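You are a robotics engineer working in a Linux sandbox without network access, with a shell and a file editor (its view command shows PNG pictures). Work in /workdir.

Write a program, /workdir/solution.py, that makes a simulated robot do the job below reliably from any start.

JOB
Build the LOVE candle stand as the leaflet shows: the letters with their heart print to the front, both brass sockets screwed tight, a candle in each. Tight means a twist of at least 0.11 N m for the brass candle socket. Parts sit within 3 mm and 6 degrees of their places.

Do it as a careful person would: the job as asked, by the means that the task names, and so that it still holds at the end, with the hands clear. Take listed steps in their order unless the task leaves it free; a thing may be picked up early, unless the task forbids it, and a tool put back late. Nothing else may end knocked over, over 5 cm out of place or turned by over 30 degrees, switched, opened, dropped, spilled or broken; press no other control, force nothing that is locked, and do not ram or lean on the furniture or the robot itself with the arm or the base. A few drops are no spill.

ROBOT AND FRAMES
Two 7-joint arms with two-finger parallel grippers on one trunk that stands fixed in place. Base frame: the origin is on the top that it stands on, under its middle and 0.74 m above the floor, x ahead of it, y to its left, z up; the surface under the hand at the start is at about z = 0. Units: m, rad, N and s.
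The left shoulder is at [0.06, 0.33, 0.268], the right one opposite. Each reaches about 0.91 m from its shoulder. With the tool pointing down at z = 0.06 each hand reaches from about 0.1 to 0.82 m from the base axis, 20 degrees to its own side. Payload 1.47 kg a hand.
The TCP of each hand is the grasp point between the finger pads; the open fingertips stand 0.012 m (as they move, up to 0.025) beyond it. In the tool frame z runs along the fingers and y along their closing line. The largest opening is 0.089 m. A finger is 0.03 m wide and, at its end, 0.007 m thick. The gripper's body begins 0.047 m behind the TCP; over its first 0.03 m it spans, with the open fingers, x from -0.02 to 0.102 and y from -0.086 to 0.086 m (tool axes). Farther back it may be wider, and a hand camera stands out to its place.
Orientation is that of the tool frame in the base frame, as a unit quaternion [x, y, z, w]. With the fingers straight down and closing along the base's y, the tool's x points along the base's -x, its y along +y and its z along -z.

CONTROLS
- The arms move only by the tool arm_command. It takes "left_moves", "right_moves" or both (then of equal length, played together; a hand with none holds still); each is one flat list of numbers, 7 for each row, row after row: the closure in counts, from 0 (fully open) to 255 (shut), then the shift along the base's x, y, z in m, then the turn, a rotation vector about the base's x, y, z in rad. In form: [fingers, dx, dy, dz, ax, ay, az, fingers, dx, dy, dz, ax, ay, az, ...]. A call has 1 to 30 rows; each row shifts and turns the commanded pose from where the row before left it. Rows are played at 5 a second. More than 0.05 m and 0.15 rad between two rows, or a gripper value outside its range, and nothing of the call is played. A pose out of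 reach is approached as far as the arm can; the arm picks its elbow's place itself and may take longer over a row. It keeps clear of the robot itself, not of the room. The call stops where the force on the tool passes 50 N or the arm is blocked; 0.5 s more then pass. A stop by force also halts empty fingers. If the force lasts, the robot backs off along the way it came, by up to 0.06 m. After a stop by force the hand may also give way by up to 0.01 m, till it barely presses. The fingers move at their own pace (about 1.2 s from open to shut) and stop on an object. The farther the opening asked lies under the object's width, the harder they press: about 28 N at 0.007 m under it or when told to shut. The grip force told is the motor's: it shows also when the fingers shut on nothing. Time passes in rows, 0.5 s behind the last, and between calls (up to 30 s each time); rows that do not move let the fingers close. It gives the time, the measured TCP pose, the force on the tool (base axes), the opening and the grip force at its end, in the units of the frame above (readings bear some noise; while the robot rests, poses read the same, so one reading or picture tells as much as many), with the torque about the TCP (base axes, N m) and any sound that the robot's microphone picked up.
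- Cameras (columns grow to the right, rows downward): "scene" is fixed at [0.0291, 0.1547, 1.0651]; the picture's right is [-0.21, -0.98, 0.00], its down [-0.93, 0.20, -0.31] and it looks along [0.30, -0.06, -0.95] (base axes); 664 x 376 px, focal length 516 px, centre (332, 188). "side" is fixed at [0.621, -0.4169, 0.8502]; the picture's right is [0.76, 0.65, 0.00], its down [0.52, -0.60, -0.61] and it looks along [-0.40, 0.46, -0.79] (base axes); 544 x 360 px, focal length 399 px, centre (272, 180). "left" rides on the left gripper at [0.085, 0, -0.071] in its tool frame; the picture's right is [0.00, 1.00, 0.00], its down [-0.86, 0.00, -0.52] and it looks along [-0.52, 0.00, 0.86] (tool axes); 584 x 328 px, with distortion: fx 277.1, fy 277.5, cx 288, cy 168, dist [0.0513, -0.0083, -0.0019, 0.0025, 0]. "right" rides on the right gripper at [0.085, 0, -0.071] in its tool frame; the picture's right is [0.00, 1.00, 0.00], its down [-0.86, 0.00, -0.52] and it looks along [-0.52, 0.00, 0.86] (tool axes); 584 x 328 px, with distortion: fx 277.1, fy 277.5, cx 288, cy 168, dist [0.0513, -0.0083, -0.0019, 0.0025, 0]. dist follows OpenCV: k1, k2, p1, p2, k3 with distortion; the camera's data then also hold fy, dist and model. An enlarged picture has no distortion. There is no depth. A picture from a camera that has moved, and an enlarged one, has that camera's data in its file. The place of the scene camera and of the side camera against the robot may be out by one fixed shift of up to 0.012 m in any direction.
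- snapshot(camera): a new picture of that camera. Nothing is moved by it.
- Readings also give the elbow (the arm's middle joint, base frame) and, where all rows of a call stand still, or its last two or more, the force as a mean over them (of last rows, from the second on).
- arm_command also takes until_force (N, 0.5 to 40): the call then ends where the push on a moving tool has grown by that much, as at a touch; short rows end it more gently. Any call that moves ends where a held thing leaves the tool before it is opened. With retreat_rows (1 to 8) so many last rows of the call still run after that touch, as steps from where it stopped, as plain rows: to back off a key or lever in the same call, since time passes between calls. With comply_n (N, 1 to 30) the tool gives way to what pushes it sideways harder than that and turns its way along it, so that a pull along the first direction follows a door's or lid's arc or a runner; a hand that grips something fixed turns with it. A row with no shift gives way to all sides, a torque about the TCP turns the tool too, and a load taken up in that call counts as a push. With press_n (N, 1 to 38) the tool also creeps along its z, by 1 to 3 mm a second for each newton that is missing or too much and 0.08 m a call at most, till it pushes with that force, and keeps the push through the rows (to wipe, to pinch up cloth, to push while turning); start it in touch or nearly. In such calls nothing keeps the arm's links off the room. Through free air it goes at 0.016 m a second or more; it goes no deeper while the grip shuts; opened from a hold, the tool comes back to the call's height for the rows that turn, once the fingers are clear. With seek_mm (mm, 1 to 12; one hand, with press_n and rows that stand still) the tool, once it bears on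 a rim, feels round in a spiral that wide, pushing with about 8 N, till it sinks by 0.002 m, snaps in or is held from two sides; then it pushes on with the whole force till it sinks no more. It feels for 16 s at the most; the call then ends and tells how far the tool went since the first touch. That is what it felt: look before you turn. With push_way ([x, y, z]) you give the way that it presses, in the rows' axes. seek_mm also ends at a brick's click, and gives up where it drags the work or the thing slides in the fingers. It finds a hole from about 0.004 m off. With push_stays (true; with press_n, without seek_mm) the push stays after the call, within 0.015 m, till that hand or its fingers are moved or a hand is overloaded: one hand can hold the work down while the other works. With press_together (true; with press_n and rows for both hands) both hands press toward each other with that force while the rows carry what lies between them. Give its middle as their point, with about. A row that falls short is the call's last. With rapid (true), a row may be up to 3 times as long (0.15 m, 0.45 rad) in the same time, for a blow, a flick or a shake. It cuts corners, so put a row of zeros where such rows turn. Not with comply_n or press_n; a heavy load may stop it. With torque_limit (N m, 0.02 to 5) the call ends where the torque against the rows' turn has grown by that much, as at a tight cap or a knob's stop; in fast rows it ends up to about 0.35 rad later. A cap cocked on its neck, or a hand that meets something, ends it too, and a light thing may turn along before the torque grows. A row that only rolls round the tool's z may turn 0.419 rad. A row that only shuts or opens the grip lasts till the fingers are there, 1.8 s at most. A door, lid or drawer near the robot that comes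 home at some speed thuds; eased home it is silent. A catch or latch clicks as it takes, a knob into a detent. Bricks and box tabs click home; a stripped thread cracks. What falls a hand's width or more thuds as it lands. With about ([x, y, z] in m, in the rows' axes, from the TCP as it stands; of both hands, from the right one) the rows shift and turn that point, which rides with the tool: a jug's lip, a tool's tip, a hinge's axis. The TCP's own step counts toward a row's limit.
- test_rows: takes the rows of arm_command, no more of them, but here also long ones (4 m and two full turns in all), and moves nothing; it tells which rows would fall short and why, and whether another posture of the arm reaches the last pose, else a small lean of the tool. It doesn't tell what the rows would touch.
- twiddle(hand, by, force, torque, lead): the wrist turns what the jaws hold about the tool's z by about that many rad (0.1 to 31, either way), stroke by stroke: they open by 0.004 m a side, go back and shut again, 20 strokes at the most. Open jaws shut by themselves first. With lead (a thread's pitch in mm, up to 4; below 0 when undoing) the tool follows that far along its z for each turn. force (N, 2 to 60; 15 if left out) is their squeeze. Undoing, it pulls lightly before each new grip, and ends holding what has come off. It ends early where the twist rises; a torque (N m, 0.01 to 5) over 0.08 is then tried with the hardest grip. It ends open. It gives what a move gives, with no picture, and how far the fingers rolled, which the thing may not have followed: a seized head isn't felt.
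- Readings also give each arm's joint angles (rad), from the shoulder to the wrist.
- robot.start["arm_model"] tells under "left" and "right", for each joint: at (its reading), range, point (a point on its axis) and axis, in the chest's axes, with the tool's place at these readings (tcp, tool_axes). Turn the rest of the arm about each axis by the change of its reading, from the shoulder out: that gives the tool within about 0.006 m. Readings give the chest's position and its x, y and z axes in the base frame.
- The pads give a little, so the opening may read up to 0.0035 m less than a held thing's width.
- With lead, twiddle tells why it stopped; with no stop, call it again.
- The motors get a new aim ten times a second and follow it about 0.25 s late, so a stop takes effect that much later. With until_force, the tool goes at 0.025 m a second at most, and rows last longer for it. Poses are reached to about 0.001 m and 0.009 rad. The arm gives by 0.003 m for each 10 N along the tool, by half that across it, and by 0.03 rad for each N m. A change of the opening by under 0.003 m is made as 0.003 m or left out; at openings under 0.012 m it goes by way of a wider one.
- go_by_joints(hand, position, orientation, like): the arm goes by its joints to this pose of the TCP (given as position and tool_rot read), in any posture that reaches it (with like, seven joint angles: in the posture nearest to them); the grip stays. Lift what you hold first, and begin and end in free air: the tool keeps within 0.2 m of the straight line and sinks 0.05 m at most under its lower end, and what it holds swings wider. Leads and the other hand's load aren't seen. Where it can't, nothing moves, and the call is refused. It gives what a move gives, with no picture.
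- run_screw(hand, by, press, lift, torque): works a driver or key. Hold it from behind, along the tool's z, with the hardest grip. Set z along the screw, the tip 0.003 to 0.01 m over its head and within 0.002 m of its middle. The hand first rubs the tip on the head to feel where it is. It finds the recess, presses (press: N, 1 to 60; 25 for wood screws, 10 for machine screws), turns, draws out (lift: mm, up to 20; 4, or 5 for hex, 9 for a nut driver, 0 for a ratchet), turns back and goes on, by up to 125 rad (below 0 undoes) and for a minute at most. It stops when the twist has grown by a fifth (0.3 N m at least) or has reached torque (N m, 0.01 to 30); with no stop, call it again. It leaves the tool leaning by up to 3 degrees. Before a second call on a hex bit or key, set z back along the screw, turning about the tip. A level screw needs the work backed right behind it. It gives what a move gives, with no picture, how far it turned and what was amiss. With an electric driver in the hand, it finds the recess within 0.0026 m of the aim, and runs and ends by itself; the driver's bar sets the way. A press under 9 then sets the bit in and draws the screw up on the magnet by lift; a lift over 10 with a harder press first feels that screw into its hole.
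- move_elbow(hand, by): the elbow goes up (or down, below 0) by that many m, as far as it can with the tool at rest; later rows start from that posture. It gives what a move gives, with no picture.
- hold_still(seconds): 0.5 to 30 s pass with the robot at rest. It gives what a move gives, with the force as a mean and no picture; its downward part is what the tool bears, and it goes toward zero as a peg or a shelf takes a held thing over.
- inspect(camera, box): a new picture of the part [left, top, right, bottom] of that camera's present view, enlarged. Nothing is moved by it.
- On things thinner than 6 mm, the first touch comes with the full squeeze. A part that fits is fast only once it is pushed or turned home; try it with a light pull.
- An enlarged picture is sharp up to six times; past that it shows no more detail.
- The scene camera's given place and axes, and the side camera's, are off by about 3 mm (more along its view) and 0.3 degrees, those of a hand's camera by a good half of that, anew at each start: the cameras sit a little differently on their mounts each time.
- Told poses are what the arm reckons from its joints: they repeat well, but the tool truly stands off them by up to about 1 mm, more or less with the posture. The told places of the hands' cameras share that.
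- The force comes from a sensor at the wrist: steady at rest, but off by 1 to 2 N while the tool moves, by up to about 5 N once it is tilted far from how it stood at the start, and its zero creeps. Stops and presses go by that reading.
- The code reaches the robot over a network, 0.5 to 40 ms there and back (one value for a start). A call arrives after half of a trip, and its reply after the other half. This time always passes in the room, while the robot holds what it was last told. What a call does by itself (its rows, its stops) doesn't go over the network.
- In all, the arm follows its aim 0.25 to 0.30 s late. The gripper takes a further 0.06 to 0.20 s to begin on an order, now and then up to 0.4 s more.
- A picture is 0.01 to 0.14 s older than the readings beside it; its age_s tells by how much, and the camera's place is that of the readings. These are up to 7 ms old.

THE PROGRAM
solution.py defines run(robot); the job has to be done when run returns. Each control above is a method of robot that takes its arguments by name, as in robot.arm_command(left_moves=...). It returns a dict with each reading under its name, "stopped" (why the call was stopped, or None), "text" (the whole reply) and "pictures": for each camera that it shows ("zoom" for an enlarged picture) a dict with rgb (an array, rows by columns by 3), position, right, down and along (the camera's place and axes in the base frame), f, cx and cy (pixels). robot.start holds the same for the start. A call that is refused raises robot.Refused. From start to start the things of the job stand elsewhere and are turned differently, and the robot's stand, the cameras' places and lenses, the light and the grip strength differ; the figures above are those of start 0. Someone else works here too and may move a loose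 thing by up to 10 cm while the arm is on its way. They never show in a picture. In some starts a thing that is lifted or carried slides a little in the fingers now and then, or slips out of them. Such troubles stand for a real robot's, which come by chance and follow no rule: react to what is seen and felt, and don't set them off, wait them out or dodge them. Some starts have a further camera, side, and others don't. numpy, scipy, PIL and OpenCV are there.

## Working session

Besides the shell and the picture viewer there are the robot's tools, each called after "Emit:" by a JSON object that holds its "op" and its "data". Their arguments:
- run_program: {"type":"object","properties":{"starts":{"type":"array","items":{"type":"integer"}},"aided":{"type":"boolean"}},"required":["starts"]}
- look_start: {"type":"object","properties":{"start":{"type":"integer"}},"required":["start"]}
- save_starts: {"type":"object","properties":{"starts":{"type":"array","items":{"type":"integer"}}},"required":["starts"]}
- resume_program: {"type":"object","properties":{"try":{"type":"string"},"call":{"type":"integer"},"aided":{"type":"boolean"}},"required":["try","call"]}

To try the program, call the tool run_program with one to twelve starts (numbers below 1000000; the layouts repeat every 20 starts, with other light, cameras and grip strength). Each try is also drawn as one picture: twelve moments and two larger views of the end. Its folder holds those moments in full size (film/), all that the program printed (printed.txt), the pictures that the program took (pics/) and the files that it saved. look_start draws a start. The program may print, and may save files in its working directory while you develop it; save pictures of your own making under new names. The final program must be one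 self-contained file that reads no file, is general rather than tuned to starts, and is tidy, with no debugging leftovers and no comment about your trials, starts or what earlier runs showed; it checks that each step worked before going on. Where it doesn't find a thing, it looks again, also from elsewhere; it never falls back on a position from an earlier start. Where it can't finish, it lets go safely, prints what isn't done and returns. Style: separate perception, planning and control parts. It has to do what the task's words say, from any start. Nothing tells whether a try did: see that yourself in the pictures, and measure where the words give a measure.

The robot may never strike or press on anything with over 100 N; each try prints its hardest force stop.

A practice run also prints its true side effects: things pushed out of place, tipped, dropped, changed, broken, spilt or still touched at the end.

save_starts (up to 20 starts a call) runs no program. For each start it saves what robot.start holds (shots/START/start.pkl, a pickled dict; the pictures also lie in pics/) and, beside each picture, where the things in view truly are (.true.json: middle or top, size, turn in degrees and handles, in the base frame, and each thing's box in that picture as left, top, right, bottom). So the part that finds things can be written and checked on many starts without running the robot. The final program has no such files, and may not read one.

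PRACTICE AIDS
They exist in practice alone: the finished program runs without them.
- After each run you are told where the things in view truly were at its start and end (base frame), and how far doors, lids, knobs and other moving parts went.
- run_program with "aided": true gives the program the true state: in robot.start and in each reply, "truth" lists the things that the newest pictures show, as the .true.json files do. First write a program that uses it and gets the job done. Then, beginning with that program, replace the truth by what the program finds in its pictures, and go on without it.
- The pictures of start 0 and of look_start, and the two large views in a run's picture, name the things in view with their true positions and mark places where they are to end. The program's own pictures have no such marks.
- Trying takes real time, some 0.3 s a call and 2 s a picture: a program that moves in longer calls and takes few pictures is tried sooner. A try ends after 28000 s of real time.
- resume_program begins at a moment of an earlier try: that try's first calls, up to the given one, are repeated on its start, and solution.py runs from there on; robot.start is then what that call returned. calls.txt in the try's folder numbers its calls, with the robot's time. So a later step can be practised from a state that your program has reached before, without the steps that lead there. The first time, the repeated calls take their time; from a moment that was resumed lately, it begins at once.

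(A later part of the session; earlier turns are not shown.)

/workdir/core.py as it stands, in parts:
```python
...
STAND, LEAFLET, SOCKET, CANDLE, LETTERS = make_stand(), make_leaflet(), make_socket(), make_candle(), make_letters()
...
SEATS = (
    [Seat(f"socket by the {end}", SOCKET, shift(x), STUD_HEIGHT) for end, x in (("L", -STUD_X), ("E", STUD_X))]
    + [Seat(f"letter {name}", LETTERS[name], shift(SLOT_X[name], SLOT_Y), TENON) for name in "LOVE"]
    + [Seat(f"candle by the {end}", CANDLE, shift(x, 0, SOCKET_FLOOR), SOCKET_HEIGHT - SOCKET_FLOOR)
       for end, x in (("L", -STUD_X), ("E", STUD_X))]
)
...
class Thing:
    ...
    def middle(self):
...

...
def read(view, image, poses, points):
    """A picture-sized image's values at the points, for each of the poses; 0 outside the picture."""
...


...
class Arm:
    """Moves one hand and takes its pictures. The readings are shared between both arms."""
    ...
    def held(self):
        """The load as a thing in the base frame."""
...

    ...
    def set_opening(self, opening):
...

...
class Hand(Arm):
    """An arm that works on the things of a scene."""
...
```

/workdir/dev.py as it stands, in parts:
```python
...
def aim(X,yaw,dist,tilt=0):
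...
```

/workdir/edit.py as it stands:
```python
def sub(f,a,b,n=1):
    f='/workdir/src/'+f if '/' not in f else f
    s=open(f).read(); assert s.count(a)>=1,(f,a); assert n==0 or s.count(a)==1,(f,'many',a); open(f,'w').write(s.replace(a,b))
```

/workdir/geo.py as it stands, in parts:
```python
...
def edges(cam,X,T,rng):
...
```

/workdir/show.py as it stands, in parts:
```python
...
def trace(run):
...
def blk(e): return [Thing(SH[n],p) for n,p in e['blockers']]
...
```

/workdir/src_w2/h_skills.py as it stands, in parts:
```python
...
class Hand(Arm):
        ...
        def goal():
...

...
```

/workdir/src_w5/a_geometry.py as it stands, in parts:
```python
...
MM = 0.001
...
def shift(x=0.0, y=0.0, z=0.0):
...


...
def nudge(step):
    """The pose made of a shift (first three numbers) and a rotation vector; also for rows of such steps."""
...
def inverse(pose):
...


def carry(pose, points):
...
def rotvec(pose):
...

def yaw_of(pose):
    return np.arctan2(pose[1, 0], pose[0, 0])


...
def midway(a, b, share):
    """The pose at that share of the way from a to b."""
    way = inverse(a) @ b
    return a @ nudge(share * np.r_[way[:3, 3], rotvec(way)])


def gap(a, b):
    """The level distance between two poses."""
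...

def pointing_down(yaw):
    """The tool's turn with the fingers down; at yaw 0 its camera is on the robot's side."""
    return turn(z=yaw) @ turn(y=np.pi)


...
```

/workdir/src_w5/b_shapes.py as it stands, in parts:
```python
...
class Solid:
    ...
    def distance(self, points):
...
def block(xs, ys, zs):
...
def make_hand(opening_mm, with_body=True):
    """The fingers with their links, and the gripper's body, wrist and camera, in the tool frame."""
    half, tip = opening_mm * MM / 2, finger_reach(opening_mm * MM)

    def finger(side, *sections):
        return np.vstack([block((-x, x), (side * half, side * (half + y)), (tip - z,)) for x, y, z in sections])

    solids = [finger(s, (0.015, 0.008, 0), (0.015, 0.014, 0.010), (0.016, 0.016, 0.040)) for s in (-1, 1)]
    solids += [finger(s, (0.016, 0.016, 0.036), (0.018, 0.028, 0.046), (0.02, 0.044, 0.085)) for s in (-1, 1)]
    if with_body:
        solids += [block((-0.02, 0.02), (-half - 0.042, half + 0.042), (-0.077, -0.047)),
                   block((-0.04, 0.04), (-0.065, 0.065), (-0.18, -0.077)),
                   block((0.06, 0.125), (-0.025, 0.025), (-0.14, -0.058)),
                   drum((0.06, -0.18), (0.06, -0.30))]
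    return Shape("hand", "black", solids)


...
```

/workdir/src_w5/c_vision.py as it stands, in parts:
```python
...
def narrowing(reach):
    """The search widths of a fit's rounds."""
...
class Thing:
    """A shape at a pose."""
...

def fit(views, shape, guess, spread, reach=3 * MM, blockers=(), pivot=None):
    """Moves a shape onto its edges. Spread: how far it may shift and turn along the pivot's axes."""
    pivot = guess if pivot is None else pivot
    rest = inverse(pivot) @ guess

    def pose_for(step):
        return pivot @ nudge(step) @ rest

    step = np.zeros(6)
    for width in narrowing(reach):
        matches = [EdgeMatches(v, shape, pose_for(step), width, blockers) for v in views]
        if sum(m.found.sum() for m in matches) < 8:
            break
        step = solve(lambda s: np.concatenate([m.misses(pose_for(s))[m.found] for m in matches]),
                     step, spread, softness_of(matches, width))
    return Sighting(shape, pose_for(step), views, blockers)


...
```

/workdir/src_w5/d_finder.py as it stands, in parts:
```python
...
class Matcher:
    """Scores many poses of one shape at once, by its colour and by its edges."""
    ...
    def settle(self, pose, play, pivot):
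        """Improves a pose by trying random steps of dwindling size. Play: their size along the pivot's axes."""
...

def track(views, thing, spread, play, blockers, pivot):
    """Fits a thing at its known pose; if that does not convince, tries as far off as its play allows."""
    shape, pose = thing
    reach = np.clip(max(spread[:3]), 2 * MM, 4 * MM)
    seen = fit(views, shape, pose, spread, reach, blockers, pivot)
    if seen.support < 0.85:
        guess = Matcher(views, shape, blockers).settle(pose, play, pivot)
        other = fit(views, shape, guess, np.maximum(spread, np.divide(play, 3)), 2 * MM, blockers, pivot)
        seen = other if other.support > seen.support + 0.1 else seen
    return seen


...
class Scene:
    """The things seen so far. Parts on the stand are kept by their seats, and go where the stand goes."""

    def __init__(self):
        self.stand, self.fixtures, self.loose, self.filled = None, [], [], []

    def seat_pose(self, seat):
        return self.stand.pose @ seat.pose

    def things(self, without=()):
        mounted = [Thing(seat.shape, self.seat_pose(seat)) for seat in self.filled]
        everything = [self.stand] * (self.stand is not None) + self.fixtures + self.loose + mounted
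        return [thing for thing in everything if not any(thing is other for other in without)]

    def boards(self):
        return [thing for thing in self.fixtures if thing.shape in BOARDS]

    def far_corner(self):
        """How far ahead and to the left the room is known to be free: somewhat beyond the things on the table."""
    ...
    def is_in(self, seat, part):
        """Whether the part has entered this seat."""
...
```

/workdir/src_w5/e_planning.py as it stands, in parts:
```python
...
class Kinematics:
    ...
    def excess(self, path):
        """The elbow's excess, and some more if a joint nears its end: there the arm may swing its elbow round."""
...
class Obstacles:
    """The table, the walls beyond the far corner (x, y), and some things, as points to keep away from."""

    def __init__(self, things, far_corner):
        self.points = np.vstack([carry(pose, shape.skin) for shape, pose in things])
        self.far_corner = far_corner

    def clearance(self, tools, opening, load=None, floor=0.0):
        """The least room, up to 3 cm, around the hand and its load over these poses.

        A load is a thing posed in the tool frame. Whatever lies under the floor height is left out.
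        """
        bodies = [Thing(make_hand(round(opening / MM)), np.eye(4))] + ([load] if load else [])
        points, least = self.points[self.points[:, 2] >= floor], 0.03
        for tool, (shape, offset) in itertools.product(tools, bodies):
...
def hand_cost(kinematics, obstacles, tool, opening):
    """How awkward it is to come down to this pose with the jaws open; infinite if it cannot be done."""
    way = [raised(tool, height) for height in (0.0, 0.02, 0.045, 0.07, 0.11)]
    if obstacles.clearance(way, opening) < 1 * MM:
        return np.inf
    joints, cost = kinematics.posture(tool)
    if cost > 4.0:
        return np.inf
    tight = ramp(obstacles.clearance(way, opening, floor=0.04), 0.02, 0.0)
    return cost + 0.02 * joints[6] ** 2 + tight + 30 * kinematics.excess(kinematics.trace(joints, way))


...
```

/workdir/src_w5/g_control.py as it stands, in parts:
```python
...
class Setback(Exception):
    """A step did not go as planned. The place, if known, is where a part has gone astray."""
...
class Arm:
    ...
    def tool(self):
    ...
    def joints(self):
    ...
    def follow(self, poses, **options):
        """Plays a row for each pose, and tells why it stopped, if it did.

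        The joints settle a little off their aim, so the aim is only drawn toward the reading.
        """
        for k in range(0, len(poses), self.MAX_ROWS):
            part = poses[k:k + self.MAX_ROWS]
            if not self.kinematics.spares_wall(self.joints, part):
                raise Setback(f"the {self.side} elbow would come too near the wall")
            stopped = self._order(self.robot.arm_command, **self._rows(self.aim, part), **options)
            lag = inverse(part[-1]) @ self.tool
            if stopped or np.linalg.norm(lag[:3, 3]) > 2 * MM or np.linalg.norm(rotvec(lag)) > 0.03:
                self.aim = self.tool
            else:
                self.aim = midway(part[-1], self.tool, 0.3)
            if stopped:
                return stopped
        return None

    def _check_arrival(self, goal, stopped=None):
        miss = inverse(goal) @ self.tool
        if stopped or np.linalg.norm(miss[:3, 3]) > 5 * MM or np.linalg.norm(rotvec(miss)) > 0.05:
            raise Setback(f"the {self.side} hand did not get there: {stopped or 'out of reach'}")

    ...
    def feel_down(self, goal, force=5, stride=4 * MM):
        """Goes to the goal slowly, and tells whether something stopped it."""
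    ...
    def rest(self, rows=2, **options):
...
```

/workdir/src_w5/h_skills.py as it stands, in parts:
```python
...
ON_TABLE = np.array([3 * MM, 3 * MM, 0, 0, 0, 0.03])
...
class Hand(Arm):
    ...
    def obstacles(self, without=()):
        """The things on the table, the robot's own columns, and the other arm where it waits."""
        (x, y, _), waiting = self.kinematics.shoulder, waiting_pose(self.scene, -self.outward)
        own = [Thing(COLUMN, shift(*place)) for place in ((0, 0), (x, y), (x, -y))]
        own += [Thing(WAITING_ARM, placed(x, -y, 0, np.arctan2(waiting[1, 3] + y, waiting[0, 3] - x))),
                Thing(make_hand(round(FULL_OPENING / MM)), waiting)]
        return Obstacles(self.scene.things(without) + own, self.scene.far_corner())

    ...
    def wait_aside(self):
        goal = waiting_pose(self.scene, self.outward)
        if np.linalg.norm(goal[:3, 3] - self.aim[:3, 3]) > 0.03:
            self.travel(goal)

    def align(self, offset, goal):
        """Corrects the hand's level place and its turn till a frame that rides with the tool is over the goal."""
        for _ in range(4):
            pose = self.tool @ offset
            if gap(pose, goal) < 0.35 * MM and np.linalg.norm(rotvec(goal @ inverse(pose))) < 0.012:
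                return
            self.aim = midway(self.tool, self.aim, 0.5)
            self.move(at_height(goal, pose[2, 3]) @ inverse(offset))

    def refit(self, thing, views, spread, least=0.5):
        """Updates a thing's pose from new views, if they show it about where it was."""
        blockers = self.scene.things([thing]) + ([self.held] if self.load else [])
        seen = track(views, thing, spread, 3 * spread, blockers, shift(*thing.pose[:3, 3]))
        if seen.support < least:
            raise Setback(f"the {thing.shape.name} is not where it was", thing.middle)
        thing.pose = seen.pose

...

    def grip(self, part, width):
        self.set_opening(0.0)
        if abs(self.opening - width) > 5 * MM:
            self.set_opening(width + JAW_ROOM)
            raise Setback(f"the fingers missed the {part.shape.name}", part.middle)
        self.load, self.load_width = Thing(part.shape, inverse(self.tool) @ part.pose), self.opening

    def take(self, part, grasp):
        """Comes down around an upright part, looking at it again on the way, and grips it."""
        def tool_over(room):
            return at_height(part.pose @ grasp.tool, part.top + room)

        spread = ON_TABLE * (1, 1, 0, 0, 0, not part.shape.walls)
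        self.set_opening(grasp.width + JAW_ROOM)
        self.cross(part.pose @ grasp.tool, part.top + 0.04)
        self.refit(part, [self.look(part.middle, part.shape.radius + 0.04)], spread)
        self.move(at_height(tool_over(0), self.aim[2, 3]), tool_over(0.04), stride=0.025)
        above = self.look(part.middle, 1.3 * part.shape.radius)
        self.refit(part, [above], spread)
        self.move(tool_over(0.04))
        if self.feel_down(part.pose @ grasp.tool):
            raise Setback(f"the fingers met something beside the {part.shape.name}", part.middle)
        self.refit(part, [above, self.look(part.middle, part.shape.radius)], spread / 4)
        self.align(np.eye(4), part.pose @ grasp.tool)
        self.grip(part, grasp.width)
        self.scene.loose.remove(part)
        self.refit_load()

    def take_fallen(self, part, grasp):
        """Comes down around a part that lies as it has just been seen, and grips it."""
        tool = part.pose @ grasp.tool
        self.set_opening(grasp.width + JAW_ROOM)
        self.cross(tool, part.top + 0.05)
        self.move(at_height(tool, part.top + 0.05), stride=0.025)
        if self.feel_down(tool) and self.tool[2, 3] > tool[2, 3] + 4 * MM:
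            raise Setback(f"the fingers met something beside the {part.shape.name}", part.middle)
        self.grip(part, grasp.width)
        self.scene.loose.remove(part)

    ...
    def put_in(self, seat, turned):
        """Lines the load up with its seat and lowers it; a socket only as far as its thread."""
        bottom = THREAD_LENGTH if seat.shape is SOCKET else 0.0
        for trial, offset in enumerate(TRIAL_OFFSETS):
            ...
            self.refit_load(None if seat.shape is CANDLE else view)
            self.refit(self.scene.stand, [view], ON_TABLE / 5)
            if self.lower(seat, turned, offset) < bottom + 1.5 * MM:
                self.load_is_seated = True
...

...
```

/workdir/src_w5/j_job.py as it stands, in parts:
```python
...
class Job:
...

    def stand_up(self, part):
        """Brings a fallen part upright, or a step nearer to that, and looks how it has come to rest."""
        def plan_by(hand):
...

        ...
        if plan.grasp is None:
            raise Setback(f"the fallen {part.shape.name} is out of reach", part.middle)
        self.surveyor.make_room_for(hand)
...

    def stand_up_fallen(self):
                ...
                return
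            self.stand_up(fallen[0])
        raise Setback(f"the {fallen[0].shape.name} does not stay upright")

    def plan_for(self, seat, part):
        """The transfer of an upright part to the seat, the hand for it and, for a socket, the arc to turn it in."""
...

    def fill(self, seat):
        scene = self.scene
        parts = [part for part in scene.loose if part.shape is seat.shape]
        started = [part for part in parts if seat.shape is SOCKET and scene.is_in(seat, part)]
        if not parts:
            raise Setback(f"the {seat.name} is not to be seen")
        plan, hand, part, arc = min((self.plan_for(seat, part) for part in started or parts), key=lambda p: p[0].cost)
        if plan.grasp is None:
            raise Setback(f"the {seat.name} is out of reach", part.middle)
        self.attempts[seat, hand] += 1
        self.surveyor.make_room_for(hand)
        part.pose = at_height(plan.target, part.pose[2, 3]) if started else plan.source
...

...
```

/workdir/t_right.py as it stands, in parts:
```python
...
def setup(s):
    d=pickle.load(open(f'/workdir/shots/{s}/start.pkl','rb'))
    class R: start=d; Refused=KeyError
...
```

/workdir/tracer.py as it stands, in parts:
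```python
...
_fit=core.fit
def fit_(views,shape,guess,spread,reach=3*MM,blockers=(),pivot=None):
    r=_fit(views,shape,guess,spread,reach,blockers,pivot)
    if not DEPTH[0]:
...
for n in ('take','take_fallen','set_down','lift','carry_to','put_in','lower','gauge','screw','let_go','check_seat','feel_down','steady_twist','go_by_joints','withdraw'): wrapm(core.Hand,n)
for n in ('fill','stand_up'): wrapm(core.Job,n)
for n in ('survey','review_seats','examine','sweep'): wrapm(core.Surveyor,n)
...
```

```bash
cd /workdir && cp shim.py solution.py && cat > tmp/e1.py <<'EOF'
import sys; sys.path.insert(0,'/workdir')
from edit import sub
sub('b_shapes.py','''                   block((-0.04, 0.04), (-0.065, 0.065), (-0.18, -0.077)),
                   block((0.06, 0.125), (-0.025, 0.025), (-0.14, -0.058)),''','''                   block((0.0, 0.044), (-0.05, 0.05), (-0.08, -0.063)),
                   block((-0.04, 0.044), (-0.065, 0.065), (-0.18, -0.077)),
                   block((0.06, 0.125), (-0.025, 0.025), (-0.14, -0.062)),''')
sub('a_geometry.py','''def yaw_of(pose):''','''def step_of(pose):
    """The six numbers of which nudge makes this pose."""
    return np.r_[pose[:3, 3], rotvec(pose)]


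def yaw_of(pose):''')
sub('a_geometry.py','''    way = inverse(a) @ b
    return a @ nudge(share * np.r_[way[:3, 3], rotvec(way)])''','''    return a @ nudge(share * step_of(inverse(a) @ b))''')
sub('c_vision.py','''def fit(views, shape, guess, spread, reach=3 * MM, blockers=(), pivot=None):
    """Moves a shape onto its edges. Spread: how far it may shift and turn along the pivot's axes."""''','''def fit(views, shape, guess, spread, reach=3 * MM, blockers=(), pivot=None, start=None):
    """Moves a shape onto its edges, setting out from the guess or from another start.

    Spread: how far it may well lie from the guess, in shifts and turns along the pivot's axes.
    """''')
sub('c_vision.py','''    step = np.zeros(6)
    for width in narrowing(reach):''','''    step = np.zeros(6) if start is None else step_of(inverse(pivot) @ start @ inverse(rest))
    for width in narrowing(reach):''')
sub('d_finder.py','''        guess = Matcher(views, shape, blockers).settle(pose, play, pivot)
        other = fit(views, shape, guess, np.maximum(spread, np.divide(play, 3)), 2 * MM, blockers, pivot)''','''        start = Matcher(views, shape, blockers).settle(pose, 3 * spread, pivot)
        other = fit(views, shape, pose, spread, 2 * MM, blockers, pivot, start)''')
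sub('d_finder.py','''def track(views, thing, spread, play, blockers, pivot):
    """Fits a thing at its known pose; if that does not convince, tries as far off as its play allows."""
    shape, pose = thing
    reach = np.clip(max(spread[:3]), 2 * MM, 4 * MM)
''','''def track(views, thing, spread, blockers):
    """Fits a thing at its known pose; if that does not convince, tries farther off."""
    shape, pose = thing
    reach, pivot = np.clip(max(spread[:3]), 2 * MM, 4 * MM), shift(*pose[:3, 3])
''')
sub('h_skills.py','''track(views, thing, spread, 3 * spread, blockers, shift(*thing.pose[:3, 3]))''','''track(views, thing, spread, blockers)''')
sub('/workdir/tracer.py','''blockers=(),pivot=None):
    r=_fit(views,shape,guess,spread,reach,blockers,pivot)''','''blockers=(),pivot=None,start=None):
    r=_fit(views,shape,guess,spread,reach,blockers,pivot,start)''')
EOF
python tmp/e1.py && sh build.sh && cat show.py t_right.py; grep -n "track(" src/*.py; grep -n "fit#.*stand" runs/021_start123/log.txt | sed -n 1,40p
```

```text
import sys,glob
from dev import *
SH={s.name:s for s in [STAND,LEAFLET,SOCKET,CANDLE,*BOARDS,*LETTERS.values()]}
def trace(run):
    vs,L=pickle.load(open(glob.glob(f'/workdir/runs/{run}*/trace.pkl')[0],'rb'))
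    class VV:
        def __len__(s): return len(vs)
        def __getitem__(s,i):
            d=vs[i]; t=d['told']
            v=View(dict(rgb=cv2.imdecode(d['jpg'],1),right=t[:3,0],down=t[:3,1],along=t[:3,2],position=t[:3,3],f=d['focal'][0],fy=d['focal'][1],cx=d['centre'][0]+.5,cy=d['centre'][1]+.5,dist=d['dist']),np.eye(4),[Thing(make_hand(o,False),p) for o,p in d['hand']]); v.pose=d['pose']; return v
    return VV(),L
def blk(e): return [Thing(SH[n],p) for n,p in e['blockers']]
def pic(V,e,k=-1,pose=None):
    v=V[e['views'][k]]; v.blockers+=blk(e); pose=e['pose'] if pose is None else pose
    return draw(v,[(SH[e['shape']],pose)] if pose is not None else [])
if __name__=='__main__':
    ims=[]
    for a in sys.argv[1:]:
        if 'start' in a: V,L=trace(a); continue
        if a[0]=='v': im=draw(V[int(a[1:])],[]); cv2.putText(im,a,(4,16),0,.55,(255,0,0),2); ims.append(im); continue
        e=L[int(a)]
        for k in (range(len(e['views'])) if e['kind']=='search' else [-1]):
            im=pic(V,e,k); cv2.putText(im,f"{a} {e['shape']}",(4,16),0,.55,(255,0,0),2); ims.append(im)
    grid(ims,3 if len(ims)>4 else 2,'tmp/a.png')
from data import *
import sys,time
from multiprocessing import Pool
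def setup(s):
    d=pickle.load(open(f'/workdir/shots/{s}/start.pkl','rb'))
    class R: start=d; Refused=KeyError
    job=Job(R); sc=job.scene; T=true(s)
    sc.stand=Thing(STAND,T['stand'][0]); sc.fixtures=[Thing(SH[k],T[k][0]) for k in ('leaflet','candle board','letter board')]
    sc.loose=[Thing(SH[k],p) for k in T if k in('L','O','V','E','socket','candle') for p in T[k]]
    left=job.hands[0].kinematics; left.elbow_room=max(left.elbow_room,sc.far_corner()[1]-0.13)
    return job
def one(i):
    rng=np.random.default_rng(i); s=rng.integers(20); job=setup(s); sc=job.scene
    k=rng.integers(8)
    for seat in SEATS[:k+1]:
        part=[p for p in sc.loose if p.shape is seat.shape][0]; src=part.middle; sc.loose.remove(part)
        if seat is not SEATS[k]: sc.filled.append(seat)
    shape=SEATS[k].shape; rests=fallen_rests(shape); rests=rests+[r for r in rests if abs(r[2,1])>0.9]*2
    while True:
        c=src+(sc.seat_pose(seat)[:3,3]-src)*rng.random()+rng.normal(size=3)*0.05
        pl=np.array([[c[0],c[1],0,rng.random()*6.28]]); pl[:,2]=ground_under(pl,sc.things())
        part=Thing(shape,spread_over(shape,rests[rng.integers(len(rests))],pl)[0])
        P=carry(part.pose,shape.skin)
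        if all(min(so.distance(carry(inverse(p),P)).min() for so in sh.solids)>-1e-4 for sh,p in sc.things()): break
    o=f'{i} lay{s} {shape.name} {part.middle.round(2)} t{np.degrees(tilt_of(part.pose)):.0f}'; t=time.time()
    for step in range(4):
        opts=[]
        for h in job.surveyor.hands_for(part.middle):
            ob=h.obstacles(); opts.append((plan_righting(h.kinematics,ob,part,free_spots(sc,h.kinematics,ob)),h))
        pl,h=min(opts,key=lambda o:o[0].cost)
        if pl.grasp is None: o+=' | NONE'; break
        o+=f' | {h.side[0]} c{pl.cost:.1f} lean{np.pi-tilt_of(pl.source@pl.grasp.tool):.1f} w{pl.grasp.width*1e3:.0f} ->{pl.target[:2,3].round(2)} t{np.degrees(tilt_of(pl.target)):.0f}'
        part=Thing(shape,pl.target)
        if tilt_of(part.pose)<0.05:
            p2=job.plan_for(seat,part); o+=f' | fill {p2[1].side[0]} {p2[0].cost:.1f}'; break
    return o+f' {time.time()-t:.0f}s'
if __name__=='__main__':
    np.set_printoptions(precision=2)
    with Pool(2) as p:
        for o in p.imap(one,range(int(sys.argv[1]),int(sys.argv[2]))): print(o,flush=True)
src/d_finder.py:129:def track(views, thing, spread, blockers):
src/h_skills.py:63:        seen = track(views, thing, spread, blockers)
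59:   fit#17 stand s1.00 (268.2 29.2 27.0 y-79.2 t0.1) d [ 0.5 -0.3  0. ] [-0.  0. -0.]
64:   fit#19 stand s0.84 (268.3 29.2 27.0 y-79.1 t0.1) d [ 0.1 -0.   0. ] [0. 0. 0.]
65:   fit#20 stand s0.86 (268.5 29.2 27.0 y-79.1 t0.1) d [0. 0. 0.] [-0.  0.  0.]
71:   fit#22 stand s0.86 (267.6 28.9 27.0 y-79.1 t0.1) d [ 0.  -0.4 -0. ] [-0.   0.   0.1]
74:   fit#24 stand s0.88 (267.9 28.9 27.0 y-78.8 t0.1) d [ 0.  -0.4 -0. ] [ 0.  -0.   0.2]
77:   fit#26 stand s0.65 (267.5 29.3 27.0 y-78.8 t0.1) d [ 0.  -0.3 -0. ] [ 0. -0. -0.]
80:   fit#28 stand s0.76 (266.8 28.8 27.0 y-78.8 t0.1) d [ 0.  -0.2 -0. ] [-0.   0.   0.1]
83:   fit#30 stand s0.85 (266.8 28.4 27.0 y-78.5 t0.1) d [-0.  -0.3 -0. ] [-0.   0.   0.3]
86:   fit#32 stand s0.67 (266.6 29.0 27.0 y-78.5 t0.1) d [-0.  -0.2 -0. ] [0. 0. 0.]
89:   fit#34 stand s0.78 (266.5 28.4 27.0 y-78.6 t0.1) d [ 0.  -0.1  0. ] [ 0.   0.  -0.1]
92:   fit#36 stand s0.77 (267.0 27.9 27.0 y-78.9 t0.1) d [ 0.  -0.2 -0. ] [-0.   0.  -0.3]
95:   fit#38 stand s0.87 (268.0 28.3 27.0 y-79.1 t0.1) d [ 0.  -0.1 -0. ] [-0.   0.  -0.3]
104:   fit#40 stand s1.00 (267.8 28.8 27.0 y-79.1 t0.1) d [-0.  -0.1 -0. ] [0.  0.  0.1]
123:   fit#46 stand s1.00 (267.6 28.3 27.0 y-79.1 t0.1) d [-0.2 -0.5  0. ] [-0. -0. -0.]
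128:   fit#48 stand s1.00 (267.5 28.5 27.0 y-79.1 t0.1) d [-0.1  0.2 -0. ] [-0.  0.  0.]
134:   fit#50 stand s0.96 (267.2 27.7 27.0 y-79.4 t0.1) d [-0.1 -0.  -0. ] [ 0.  -0.  -0.3]
137:   fit#52 stand s0.72 (266.1 27.9 27.0 y-79.2 t0.1) d [-0.1  0.2 -0. ] [-0.  -0.   0.2]
140:   fit#54 stand s0.95 (267.2 27.6 27.0 y-79.4 t0.1) d [-0.1 -0.   0. ] [-0.   0.  -0.2]
143:   fit#56 stand s0.80 (266.6 27.9 27.0 y-79.2 t0.1) d [-0.2  0.1 -0. ] [-0.   0.   0.2]
146:   fit#58 stand s0.94 (266.9 27.7 27.0 y-79.3 t0.1) d [-0.2 -0.  -0. ] [ 0.   0.  -0.2]
149:   fit#60 stand s0.89 (266.7 27.7 27.0 y-79.3 t0.1) d [-0.2  0.   0. ] [-0. -0.  0.]
152:   fit#62 stand s0.95 (266.6 27.7 27.0 y-79.4 t0.1) d [-0.3  0.  -0. ] [ 0. -0. -0.]
159:   fit#64 stand s1.00 (266.7 27.6 27.0 y-79.4 t0.1) d [0.  0.2 0. ] [ 0.  0. -0.]
175:   fit#70 stand s1.00 (266.7 26.1 27.0 y-79.9 t0.1) d [ 0.  -1.5  0. ] [-0.   0.  -0.5]
180:   fit#72 stand s1.00 (266.6 26.1 27.0 y-80.0 t0.1) d [-0.1  0.   0. ] [ 0.  0. -0.]
188:   fit#74 stand s1.00 (266.5 26.0 27.0 y-79.9 t0.1) d [-0.1 -0.2  0. ] [ 0.  -0.   0.1]
210:   fit#82 stand s1.00 (267.5 27.4 27.0 y-79.5 t0.1) d [1.  1.5 0. ] [-0.  -0.   0.4]
215:   fit#84 stand s0.50 (267.6 27.5 27.0 y-79.4 t0.1) d [ 0.1  0.  -0. ] [-0.  0.  0.]
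216:   fit#85 stand s0.80 (267.0 31.7 27.0 y-79.2 t0.1) d [ 0. -0. -0.] [ 0.  0. -0.]
224:   fit#87 stand s0.80 (266.8 31.7 27.0 y-79.2 t0.1) d [-0.2 -0.   0. ] [ 0. -0. -0.]
225:   fit#88 stand s0.73 (266.4 33.3 27.0 y-79.4 t0.1) d [0. 0. 0.] [ 0.  0. -0.]
230:   fit#90 stand s0.83 (267.0 31.7 27.0 y-79.3 t0.1) d [0.2 0.  0. ] [-0. -0. -0.]
231:   fit#91 stand s0.83 (267.9 27.1 27.0 y-79.2 t0.1) d [-0. -0.  0.] [-0.  0. -0.]
236:   fit#93 stand s0.83 (266.8 31.7 27.0 y-79.2 t0.1) d [-0.2 -0.   0. ] [0. 0. 0.]
237:   fit#94 stand s0.77 (267.2 29.7 27.0 y-79.3 t0.1) d [0. 0. 0.] [ 0. -0.  0.]
245:   fit#96 stand s0.80 (266.8 31.7 27.0 y-79.3 t0.1) d [-0. -0.  0.] [-0.  0. -0.]
246:   fit#97 stand s0.77 (266.8 31.3 27.0 y-79.3 t0.1) d [0. 0. 0.] [0. 0. 0.]
251:   fit#99 stand s0.80 (266.7 31.7 27.0 y-79.3 t0.1) d [-0.1 -0.   0. ] [ 0. -0.  0.]
252:   fit#100 stand s0.77 (266.9 30.2 27.0 y-79.3 t0.1) d [ 0. -0.  0.] [-0.  0. -0.]
257:   fit#102 stand s0.83 (266.8 31.7 27.0 y-79.3 t0.1) d [0.1 0.  0. ] [-0. -0. -0.]
```

```bash
cd /workdir && python show.py 021_start123 82 84 85 87 && cat > tmp/t1.py <<'EOF'
import sys; sys.path.insert(0,'/workdir')
from show import *
V,L=trace('021_start123')
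for i in (84,87,90):
    e=L[i]; s=track([V[k] for k in e['views']],Thing(STAND,L[84]['guess']),np.array(e['spread']),blk(e)); print(i,s.support,s.pose[:2,3]*1e3,np.degrees(yaw_of(s.pose)))
EOF
python tmp/t1.py
```

```text
84 0.5 [267.6261  27.46  ] -79.44313247198157
87 0.7666666666666667 [267.4329  27.4241] -79.41582240393524
90 0.8333333333333334 [267.71    27.4756] -79.43055377787901
```

View /workdir/tmp/a.png

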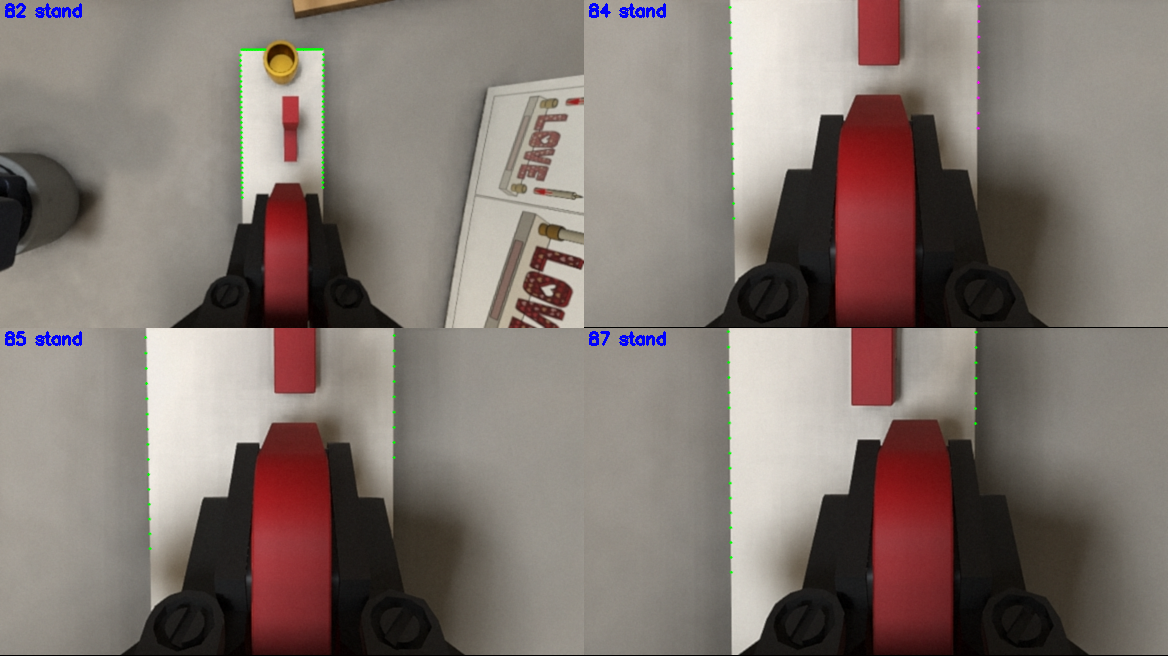

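```bash
cd /workdir && cat > tmp/e2.py <<'EOF'
import sys; sys.path.insert(0,'/workdir')
from edit import sub
sub('h_skills.py','''self.refit(self.scene.stand, [view], ON_TABLE / 5)''','''self.refit(self.scene.stand, [view], ON_TABLE / 5, 0.3)''')
sub('d_finder.py','''    """The things seen so far. Parts on the stand are kept by their seats, and go where the stand goes."""

    def __init__(self):
        self.stand, self.fixtures, self.loose, self.filled = None, [], [], []
''','''    """The things seen so far. Parts on the stand are kept by their seats, and go where the stand goes.

    Bumps are the tool poses on the way to which a hand has met something unforeseen.
    """

    def __init__(self):
        self.stand, self.fixtures, self.loose, self.filled, self.bumps = None, [], [], [], []
''')
sub('e_planning.py','''    """The table, the walls beyond the far corner (x, y), and some things, as points to keep away from."""

    def __init__(self, things, far_corner):
        self.points = np.vstack([carry(pose, shape.skin) for shape, pose in things])
        self.far_corner = far_corner
''','''    """The table, the walls beyond it, and some of its things, as points to keep away from."""

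    def __init__(self, scene, things):
        self.points = np.vstack([carry(pose, shape.skin) for shape, pose in things])
        self.far_corner, self.bumps = scene.far_corner(), scene.bumps
''')
sub('e_planning.py','''    return cost + 0.02 * joints[6] ** 2 + tight + 30 * kinematics.excess(kinematics.trace(joints, way))''',
'''    bumped = sum(gap(tool, bump) < 0.02 and angle_between(tool, bump) < 0.6 for bump in obstacles.bumps)
    return cost + 0.02 * joints[6] ** 2 + tight + 2 * bumped + 30 * kinematics.excess(kinematics.trace(joints, way))''')
sub('a_geometry.py','''def pointing_down(yaw):''','''def distance(a, b):
    return np.linalg.norm(a[:3, 3] - b[:3, 3])


def angle_between(a, b):
    return np.linalg.norm(rotvec(inverse(a) @ b))


def pointing_down(yaw):''')
sub('g_control.py','''            lag = inverse(part[-1]) @ self.tool
            if stopped or np.linalg.norm(lag[:3, 3]) > 2 * MM or np.linalg.norm(rotvec(lag)) > 0.03:''','''            if stopped or distance(part[-1], self.tool) > 2 * MM or angle_between(part[-1], self.tool) > 0.03:''')
sub('g_control.py','''        miss = inverse(goal) @ self.tool
        if stopped or np.linalg.norm(miss[:3, 3]) > 5 * MM or np.linalg.norm(rotvec(miss)) > 0.05:''','''        if stopped or distance(goal, self.tool) > 5 * MM or angle_between(goal, self.tool) > 0.05:''')
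sub('h_skills.py','''np.linalg.norm(goal[:3, 3] - self.aim[:3, 3]) > 0.03''','''distance(goal, self.aim) > 0.03''')
sub('h_skills.py','''np.linalg.norm(rotvec(goal @ inverse(pose))) < 0.012''','''angle_between(pose, goal) < 0.012''')
sub('h_skills.py','''Obstacles(self.scene.things(without) + own, self.scene.far_corner())''','''Obstacles(self.scene, self.scene.things(without) + own)''')
sub('h_skills.py','''    def grip(self, part, width):''','''    def surround(self, part, tool):
        """Feels its way down till the open fingers are around a part."""
        if self.feel_down(tool) and self.tool[2, 3] > tool[2, 3] + 3 * MM:
            self.scene.bumps.append(tool)
            raise Setback(f"the hand met something beside the {part.shape.name}", part.middle)

    def grip(self, part, width):''')
sub('h_skills.py','''        if self.feel_down(part.pose @ grasp.tool):
            raise Setback(f"the fingers met something beside the {part.shape.name}", part.middle)
''','''        self.surround(part, part.pose @ grasp.tool)
''')
sub('h_skills.py','''        if self.feel_down(tool) and self.tool[2, 3] > tool[2, 3] + 4 * MM:
            raise Setback(f"the fingers met something beside the {part.shape.name}", part.middle)
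''','''        self.surround(part, tool)
''')
sub('j_job.py','''    def stand_up(self, part):
        """Brings a fallen part upright, or a step nearer to that, and looks how it has come to rest."""''','''    def stand_aside(self, part):
        """Stands a part upright on a free spot, or brings it a step nearer to that, and looks how it rests."""''')
sub('j_job.py','''f"the fallen {part.shape.name} is out of reach"''','''f"the {part.shape.name} is out of reach"''')
sub('j_job.py','''self.stand_up(fallen[0])''','''self.stand_aside(fallen[0])''')
sub('j_job.py','''    def fill(self, seat):
        scene = self.scene
        parts = [part for part in scene.loose if part.shape is seat.shape]
        started = [part for part in parts if seat.shape is SOCKET and scene.is_in(seat, part)]
        if not parts:
            raise Setback(f"the {seat.name} is not to be seen")
        plan, hand, part, arc = min((self.plan_for(seat, part) for part in started or parts), key=lambda p: p[0].cost)
        if plan.grasp is None:
            raise Setback(f"the {seat.name} is out of reach", part.middle)
        self.attempts[seat, hand] += 1
''','''    def choose(self, seat):
        """The best plan for a seat. While there is none, it stands aside what may be in the way, or else the part."""
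        def room_left_by(other):
            return 0.1 if other is part else min(gap(other.pose, pose) for pose in (part.pose, scene.seat_pose(seat)))

        scene = self.scene
        for _ in range(4):
            parts = [part for part in scene.loose if part.shape is seat.shape]
            parts = [part for part in parts if scene.is_in(seat, part)] or parts
            if not parts:
                raise Setback(f"the {seat.name} is not to be seen")
            plan, hand, part, arc = min((self.plan_for(seat, part) for part in parts), key=lambda p: p[0].cost)
            if plan.grasp is not None:
                return plan, hand, part, arc
            self.stand_aside(min(scene.loose, key=room_left_by))
            self.stand_up_fallen()
        raise Setback(f"the {seat.name} is out of reach")

    def fill(self, seat):
        scene, (plan, hand, part, arc) = self.scene, self.choose(seat)
        started = seat.shape is SOCKET and scene.is_in(seat, part)
        self.attempts[seat, hand] += 1
''')
sub('/workdir/tracer.py',"'stand_up'","'stand_aside'")
EOF
python tmp/e2.py && sh build.sh && grep -n "distance" src/*.py | grep -v "\.distance(" | head -20
```

```text
src/a_geometry.py:100:    """The level distance between two poses."""
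src/a_geometry.py:104:def distance(a, b):
src/b_shapes.py:33:    def distance(self, points):
src/e_planning.py:188:def viewpoints(kinematics, mount, obstacles, point, distance, sides):
src/e_planning.py:193:        tool = shift(*(point - distance * camera[:3, 2] - camera[:3, 3])) @ tool
src/g_control.py:84:            if stopped or distance(part[-1], self.tool) > 2 * MM or angle_between(part[-1], self.tool) > 0.03:
src/g_control.py:93:        if stopped or distance(goal, self.tool) > 5 * MM or angle_between(goal, self.tool) > 0.05:
src/h_skills.py:48:        if distance(goal, self.aim) > 0.03:
```

```bash
cd /workdir && python - <<'EOF'
from edit import sub
sub('e_planning.py','point, distance, sides):','point, standoff, sides):')
sub('e_planning.py','point - distance * camera','point - standoff * camera')
EOF
sh build.sh
cat > sabot.py <<'EOF'
"""dev-only: makes the hand drop parts on the way"""
import core, tracer, numpy as np
from core import *
def install(robot, share=0.5):
    rng=np.random.default_rng(int(abs(robot.start['right_position'][0])*1e4+abs(robot.start['left_position'][1])*1e5+robot.start['pictures']['left']['rgb'].sum()%1000))
    todo={s for s in SEATS if rng.random()<share}; armed=[None]
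    _carry=core.Hand.carry_to; _follow=core.Arm.follow
    def carry_to(self,seat,turned):
        if seat in todo: todo.discard(seat); armed[0]=seat
        return _carry(self,seat,turned)
    def follow(self,poses,**o):
        if armed[0] and self.load and len(poses)>3:
            seat=armed[0]; armed[0]=None; k=int(rng.integers(1,len(poses)))
            _follow(self,poses[:k],**o); c=self.closure; w=self.opening
            tracer.log('!! DROP',seat.name,f'{k}/{len(poses)}',self.held.middle.round(3))
            self.set_opening(w+0.006); self.rest(3); self.set_opening(0); self.rest(3)
            return _follow(self,poses[k:],**o)
        return _follow(self,poses,**o)
    core.Hand.carry_to=carry_to; core.Arm.follow=follow
EOF
cat > shim_drop.py <<'EOF'
import sys; sys.path.insert(0,'/workdir')
import contextlib, tracer, sabot
def run(robot):
    sabot.install(robot,0.4)
    with open('log.txt','w') as f, contextlib.redirect_stdout(f): tracer.run(robot)
    L=open('log.txt').read().split('\n')
    print('\n'.join([l[:130] for l in L if l.startswith(('!! DROP','!! SETB','== stand_aside','Not','Done','Traceback')) and 'slipped out' not in l][:24]+[l[:160] for l in L[-2:]]))
EOF
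cp shim_drop.py solution.py
```

```text
(no output)
```

Emit:
{"op": "run_program", "data": {"starts": [141,146,150,155], "aided": true}}

```text
start 141: the program ran to its end; ended at 681 s after 428 calls; force stops 0; side effects: none; picture: runs/025_start141/film.png
truly, at the start (base frame, m): letter stand middle [0.327, -0.026, 0.017], turned -78.0 degrees; block letter l middle [0.339, 0.243, 0.045], turned -111.0 degrees; block letter o middle [0.237, 0.282, 0.045], turned -111.0 degrees; block letter v middle [0.376, 0.336, 0.045], turned -111.0 degrees; block letter e middle [0.273, 0.376, 0.045], turned -111.0 degrees; battery taper candle middle [0.345, -0.265, 0.063], turned -90.0 degrees; battery taper candle middle [0.345, -0.355, 0.063], turned -90.0 degrees; brass candle socket middle [0.25, -0.265, 0.032], turned -90.0 degrees; brass candle socket middle [0.25, -0.355, 0.032], turned -90.0 degrees; leaflet middle [0.556, -0.032, 0.133], turned -92.0 degrees; candle board middle [0.295, -0.31, 0.008], turned -90.0 degrees; letter board middle [0.306, 0.309, 0.008], turned -111.0 degrees
truly, at the end (base frame, m): letter stand middle [0.328, -0.03, 0.017], turned -79.0 degrees; block letter l middle [0.32, 0.057, 0.057], turned -79.0 degrees; block letter o middle [0.331, 0.0, 0.057], turned -79.0 degrees; block letter v middle [0.342, -0.057, 0.057], turned -79.0 degrees; block letter e middle [0.353, -0.114, 0.057], turned -79.0 degrees; battery taper candle middle [0.3, 0.118, 0.099], turned 0.0 degrees; battery taper candle middle [0.357, -0.177, 0.099], turned -17.0 degrees; brass candle socket middle [0.3, 0.118, 0.044], turned -112.0 degrees; brass candle socket middle [0.357, -0.177, 0.044], turned -154.0 degrees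; letter board middle [0.306, 0.309, 0.008], turned -111.0 degrees; candle board middle [0.295, -0.31, 0.008], turned -90.0 degrees
Done.
max left elbow over room 0.000 t 680.6

start 146: the program ran to its end; ended at 1468 s after 960 calls; force stops 0; side effects: none; picture: runs/025_start146/film.png
truly, at the start (base frame, m): letter stand middle [0.367, -0.051, 0.017], turned -89.0 degrees; block letter l middle [0.4, 0.21, 0.045], turned -90.0 degrees; block letter o middle [0.29, 0.21, 0.045], turned -90.0 degrees; block letter v middle [0.4, 0.31, 0.045], turned -90.0 degrees; block letter e middle [0.29, 0.31, 0.045], turned -90.0 degrees; battery taper candle middle [0.406, -0.309, 0.063], turned -96.0 degrees; battery taper candle middle [0.396, -0.398, 0.063], turned -96.0 degrees; brass candle socket middle [0.324, -0.316, 0.032], turned 70.0 degrees; brass candle socket middle [0.301, -0.388, 0.032], turned -96.0 degrees; leaflet middle [0.614, -0.086, 0.133], turned -89.0 degrees; letter board middle [0.345, 0.26, 0.008], turned -90.0 degrees; candle board middle [0.351, -0.348, 0.008], turned -96.0 degrees
truly, at the end (base frame, m): letter stand middle [0.366, -0.051, 0.017], turned -89.0 degrees; block letter l middle [0.373, 0.036, 0.057], turned -89.0 degrees; block letter o middle [0.374, -0.023, 0.057], turned -89.0 degrees; block letter v middle [0.375, -0.08, 0.057], turned -89.0 degrees; block letter e middle [0.376, -0.138, 0.057], turned -89.0 degrees; battery taper candle middle [0.369, -0.201, 0.099], turned -35.0 degrees; battery taper candle middle [0.364, 0.099, 0.099], turned -28.0 degrees; brass candle socket middle [0.364, 0.099, 0.044], turned -117.0 degrees; brass candle socket middle [0.369, -0.201, 0.044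], turned -74.0 degrees; letter board middle [0.344, 0.26, 0.008], turned -90.0 degrees; candle board middle [0.351, -0.348, 0.008], turned -96.0 degrees
!! DROP socket by the L 1/44 [ 0.322 -0.316  0.091]
== stand_aside t356 
!! DROP socket by the E 7/43 [ 0.307 -0.367  0.107]
!! SETBACK in take the socket is not where it was
!! SETBACK in put_in the letter L does not go in
== stand_aside t1166 
Done.
max left elbow over room 0.014 t 1468.4

start 150: the program ran to its end; ended at 1731 s after 1087 calls; force stops 0; side effects: none; picture: runs/025_start150/film.png
truly, at the start (base frame, m): letter stand middle [0.335, 0.012, 0.017], turned -84.0 degrees; block letter l middle [0.349, 0.295, 0.045], turned -101.0 degrees; block letter o middle [0.24, 0.315, 0.045], turned -101.0 degrees; block letter v middle [0.367, 0.394, 0.045], turned -101.0 degrees; block letter e middle [0.259, 0.414, 0.045], turned -101.0 degrees; battery taper candle middle [0.378, -0.268, 0.063], turned -91.0 degrees; battery taper candle middle [0.377, -0.358, 0.063], turned -91.0 degrees; brass candle socket middle [0.283, -0.267, 0.032], turned -91.0 degrees; brass candle socket middle [0.282, -0.357, 0.032], turned -91.0 degrees; leaflet middle [0.557, -0.015, 0.133], turned -86.0 degrees; candle board middle [0.328, -0.312, 0.008], turned -91.0 degrees; letter board middle [0.304, 0.355, 0.008], turned -101.0 degrees
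truly, at the end (base frame, m): letter stand middle [0.33, 0.011, 0.017], turned -85.0 degrees; block letter l middle [0.33, 0.099, 0.057], turned -84.0 degrees; block letter o middle [0.244, 0.123, 0.018], turned -35.0 degrees; block letter v middle [0.367, 0.394, 0.045], turned -101.0 degrees; block letter e middle [0.259, 0.414, 0.045], turned -101.0 degrees; battery taper candle middle [0.378, -0.268, 0.063], turned -91.0 degrees; battery taper candle middle [0.377, -0.358, 0.063], turned -91.0 degrees; brass candle socket middle [0.317, 0.161, 0.044], turned -119.0 degrees; brass candle socket middle [0.344, -0.138, 0.044], turned -149.0 degrees; candle board middle [0.328, -0.312, 0.008], turned -91.0 degrees; letter board middle [0.304, 0.355, 0.008], turned -101.0 degrees
!! DROP socket by the E 27/44 [ 0.323 -0.223  0.106]
== stand_aside t391 
== stand_aside t440 
!! DROP letter O 10/16 [0.296 0.15  0.183]
!! SETBACK in examine the left hand did not get there: out of reach
!! SETBACK in examine the left hand did not get there: out of reach
!! SETBACK in examine the left hand did not get there: out of reach
!! SETBACK in examine the left hand did not get there: out of reach
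Not done: letter O, letter V, letter E, candle by the L, candle by the E
max left elbow over room 0.000 t 1730.8

start 155: the program ran to its end; ended at 1247 s after 773 calls; force stops 0; side effects: none; picture: runs/025_start155/film.png
truly, at the start (base frame, m): letter stand middle [0.335, -0.05, 0.017], turned -95.0 degrees; block letter l middle [0.4, 0.236, 0.045], turned -95.0 degrees; block letter o middle [0.291, 0.244, 0.045], turned -95.0 degrees; block letter v middle [0.408, 0.335, 0.045], turned -95.0 degrees; block letter e middle [0.298, 0.344, 0.045], turned -95.0 degrees; battery taper candle middle [0.418, -0.367, 0.063], turned -112.0 degrees; battery taper candle middle [0.385, -0.451, 0.063], turned -112.0 degrees; brass candle socket middle [0.33, -0.332, 0.032], turned -112.0 degrees; brass candle socket middle [0.297, -0.416, 0.032], turned -112.0 degrees; candle board middle [0.355, -0.39, 0.008], turned -112.0 degrees; leaflet middle [0.589, -0.085, 0.133], turned -90.0 degrees; letter board middle [0.349, 0.29, 0.008], turned -95.0 degrees
truly, at the end (base frame, m): letter stand middle [0.335, -0.049, 0.017], turned -95.0 degrees; block letter l middle [0.35, 0.037, 0.057], turned -95.0 degrees; block letter o middle [0.345, -0.021, 0.057], turned -95.0 degrees; block letter v middle [0.34, -0.078, 0.057], turned -96.0 degrees; block letter e middle [0.334, -0.136, 0.057], turned -95.0 degrees; battery taper candle middle [0.418, -0.367, 0.063], turned -112.0 degrees; battery taper candle middle [0.451, 0.08, 0.011], turned -34.0 degrees; brass candle socket middle [0.348, 0.101, 0.044], turned -69.0 degrees; brass candle socket middle [0.321, -0.198, 0.044], turned 171.0 degrees; candle board middle [0.355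, -0.39, 0.008], turned -112.0 degrees; letter board middle [0.349, 0.291, 0.008], turned -95.0 degrees
== stand_aside t672 
== stand_aside t727 
!! DROP candle by the L 19/25 [ 0.355 -0.013  0.206]
!! SETBACK in take_fallen the right hand did not get there: out of reach
!! SETBACK in take_fallen the right hand did not get there: out of reach
!! SETBACK in take_fallen the right hand did not get there: out of reach
!! SETBACK in take_fallen the right hand did not get there: out of reach
Not done: candle by the L, candle by the E
max left elbow over room 0.000 t 1247.4
```

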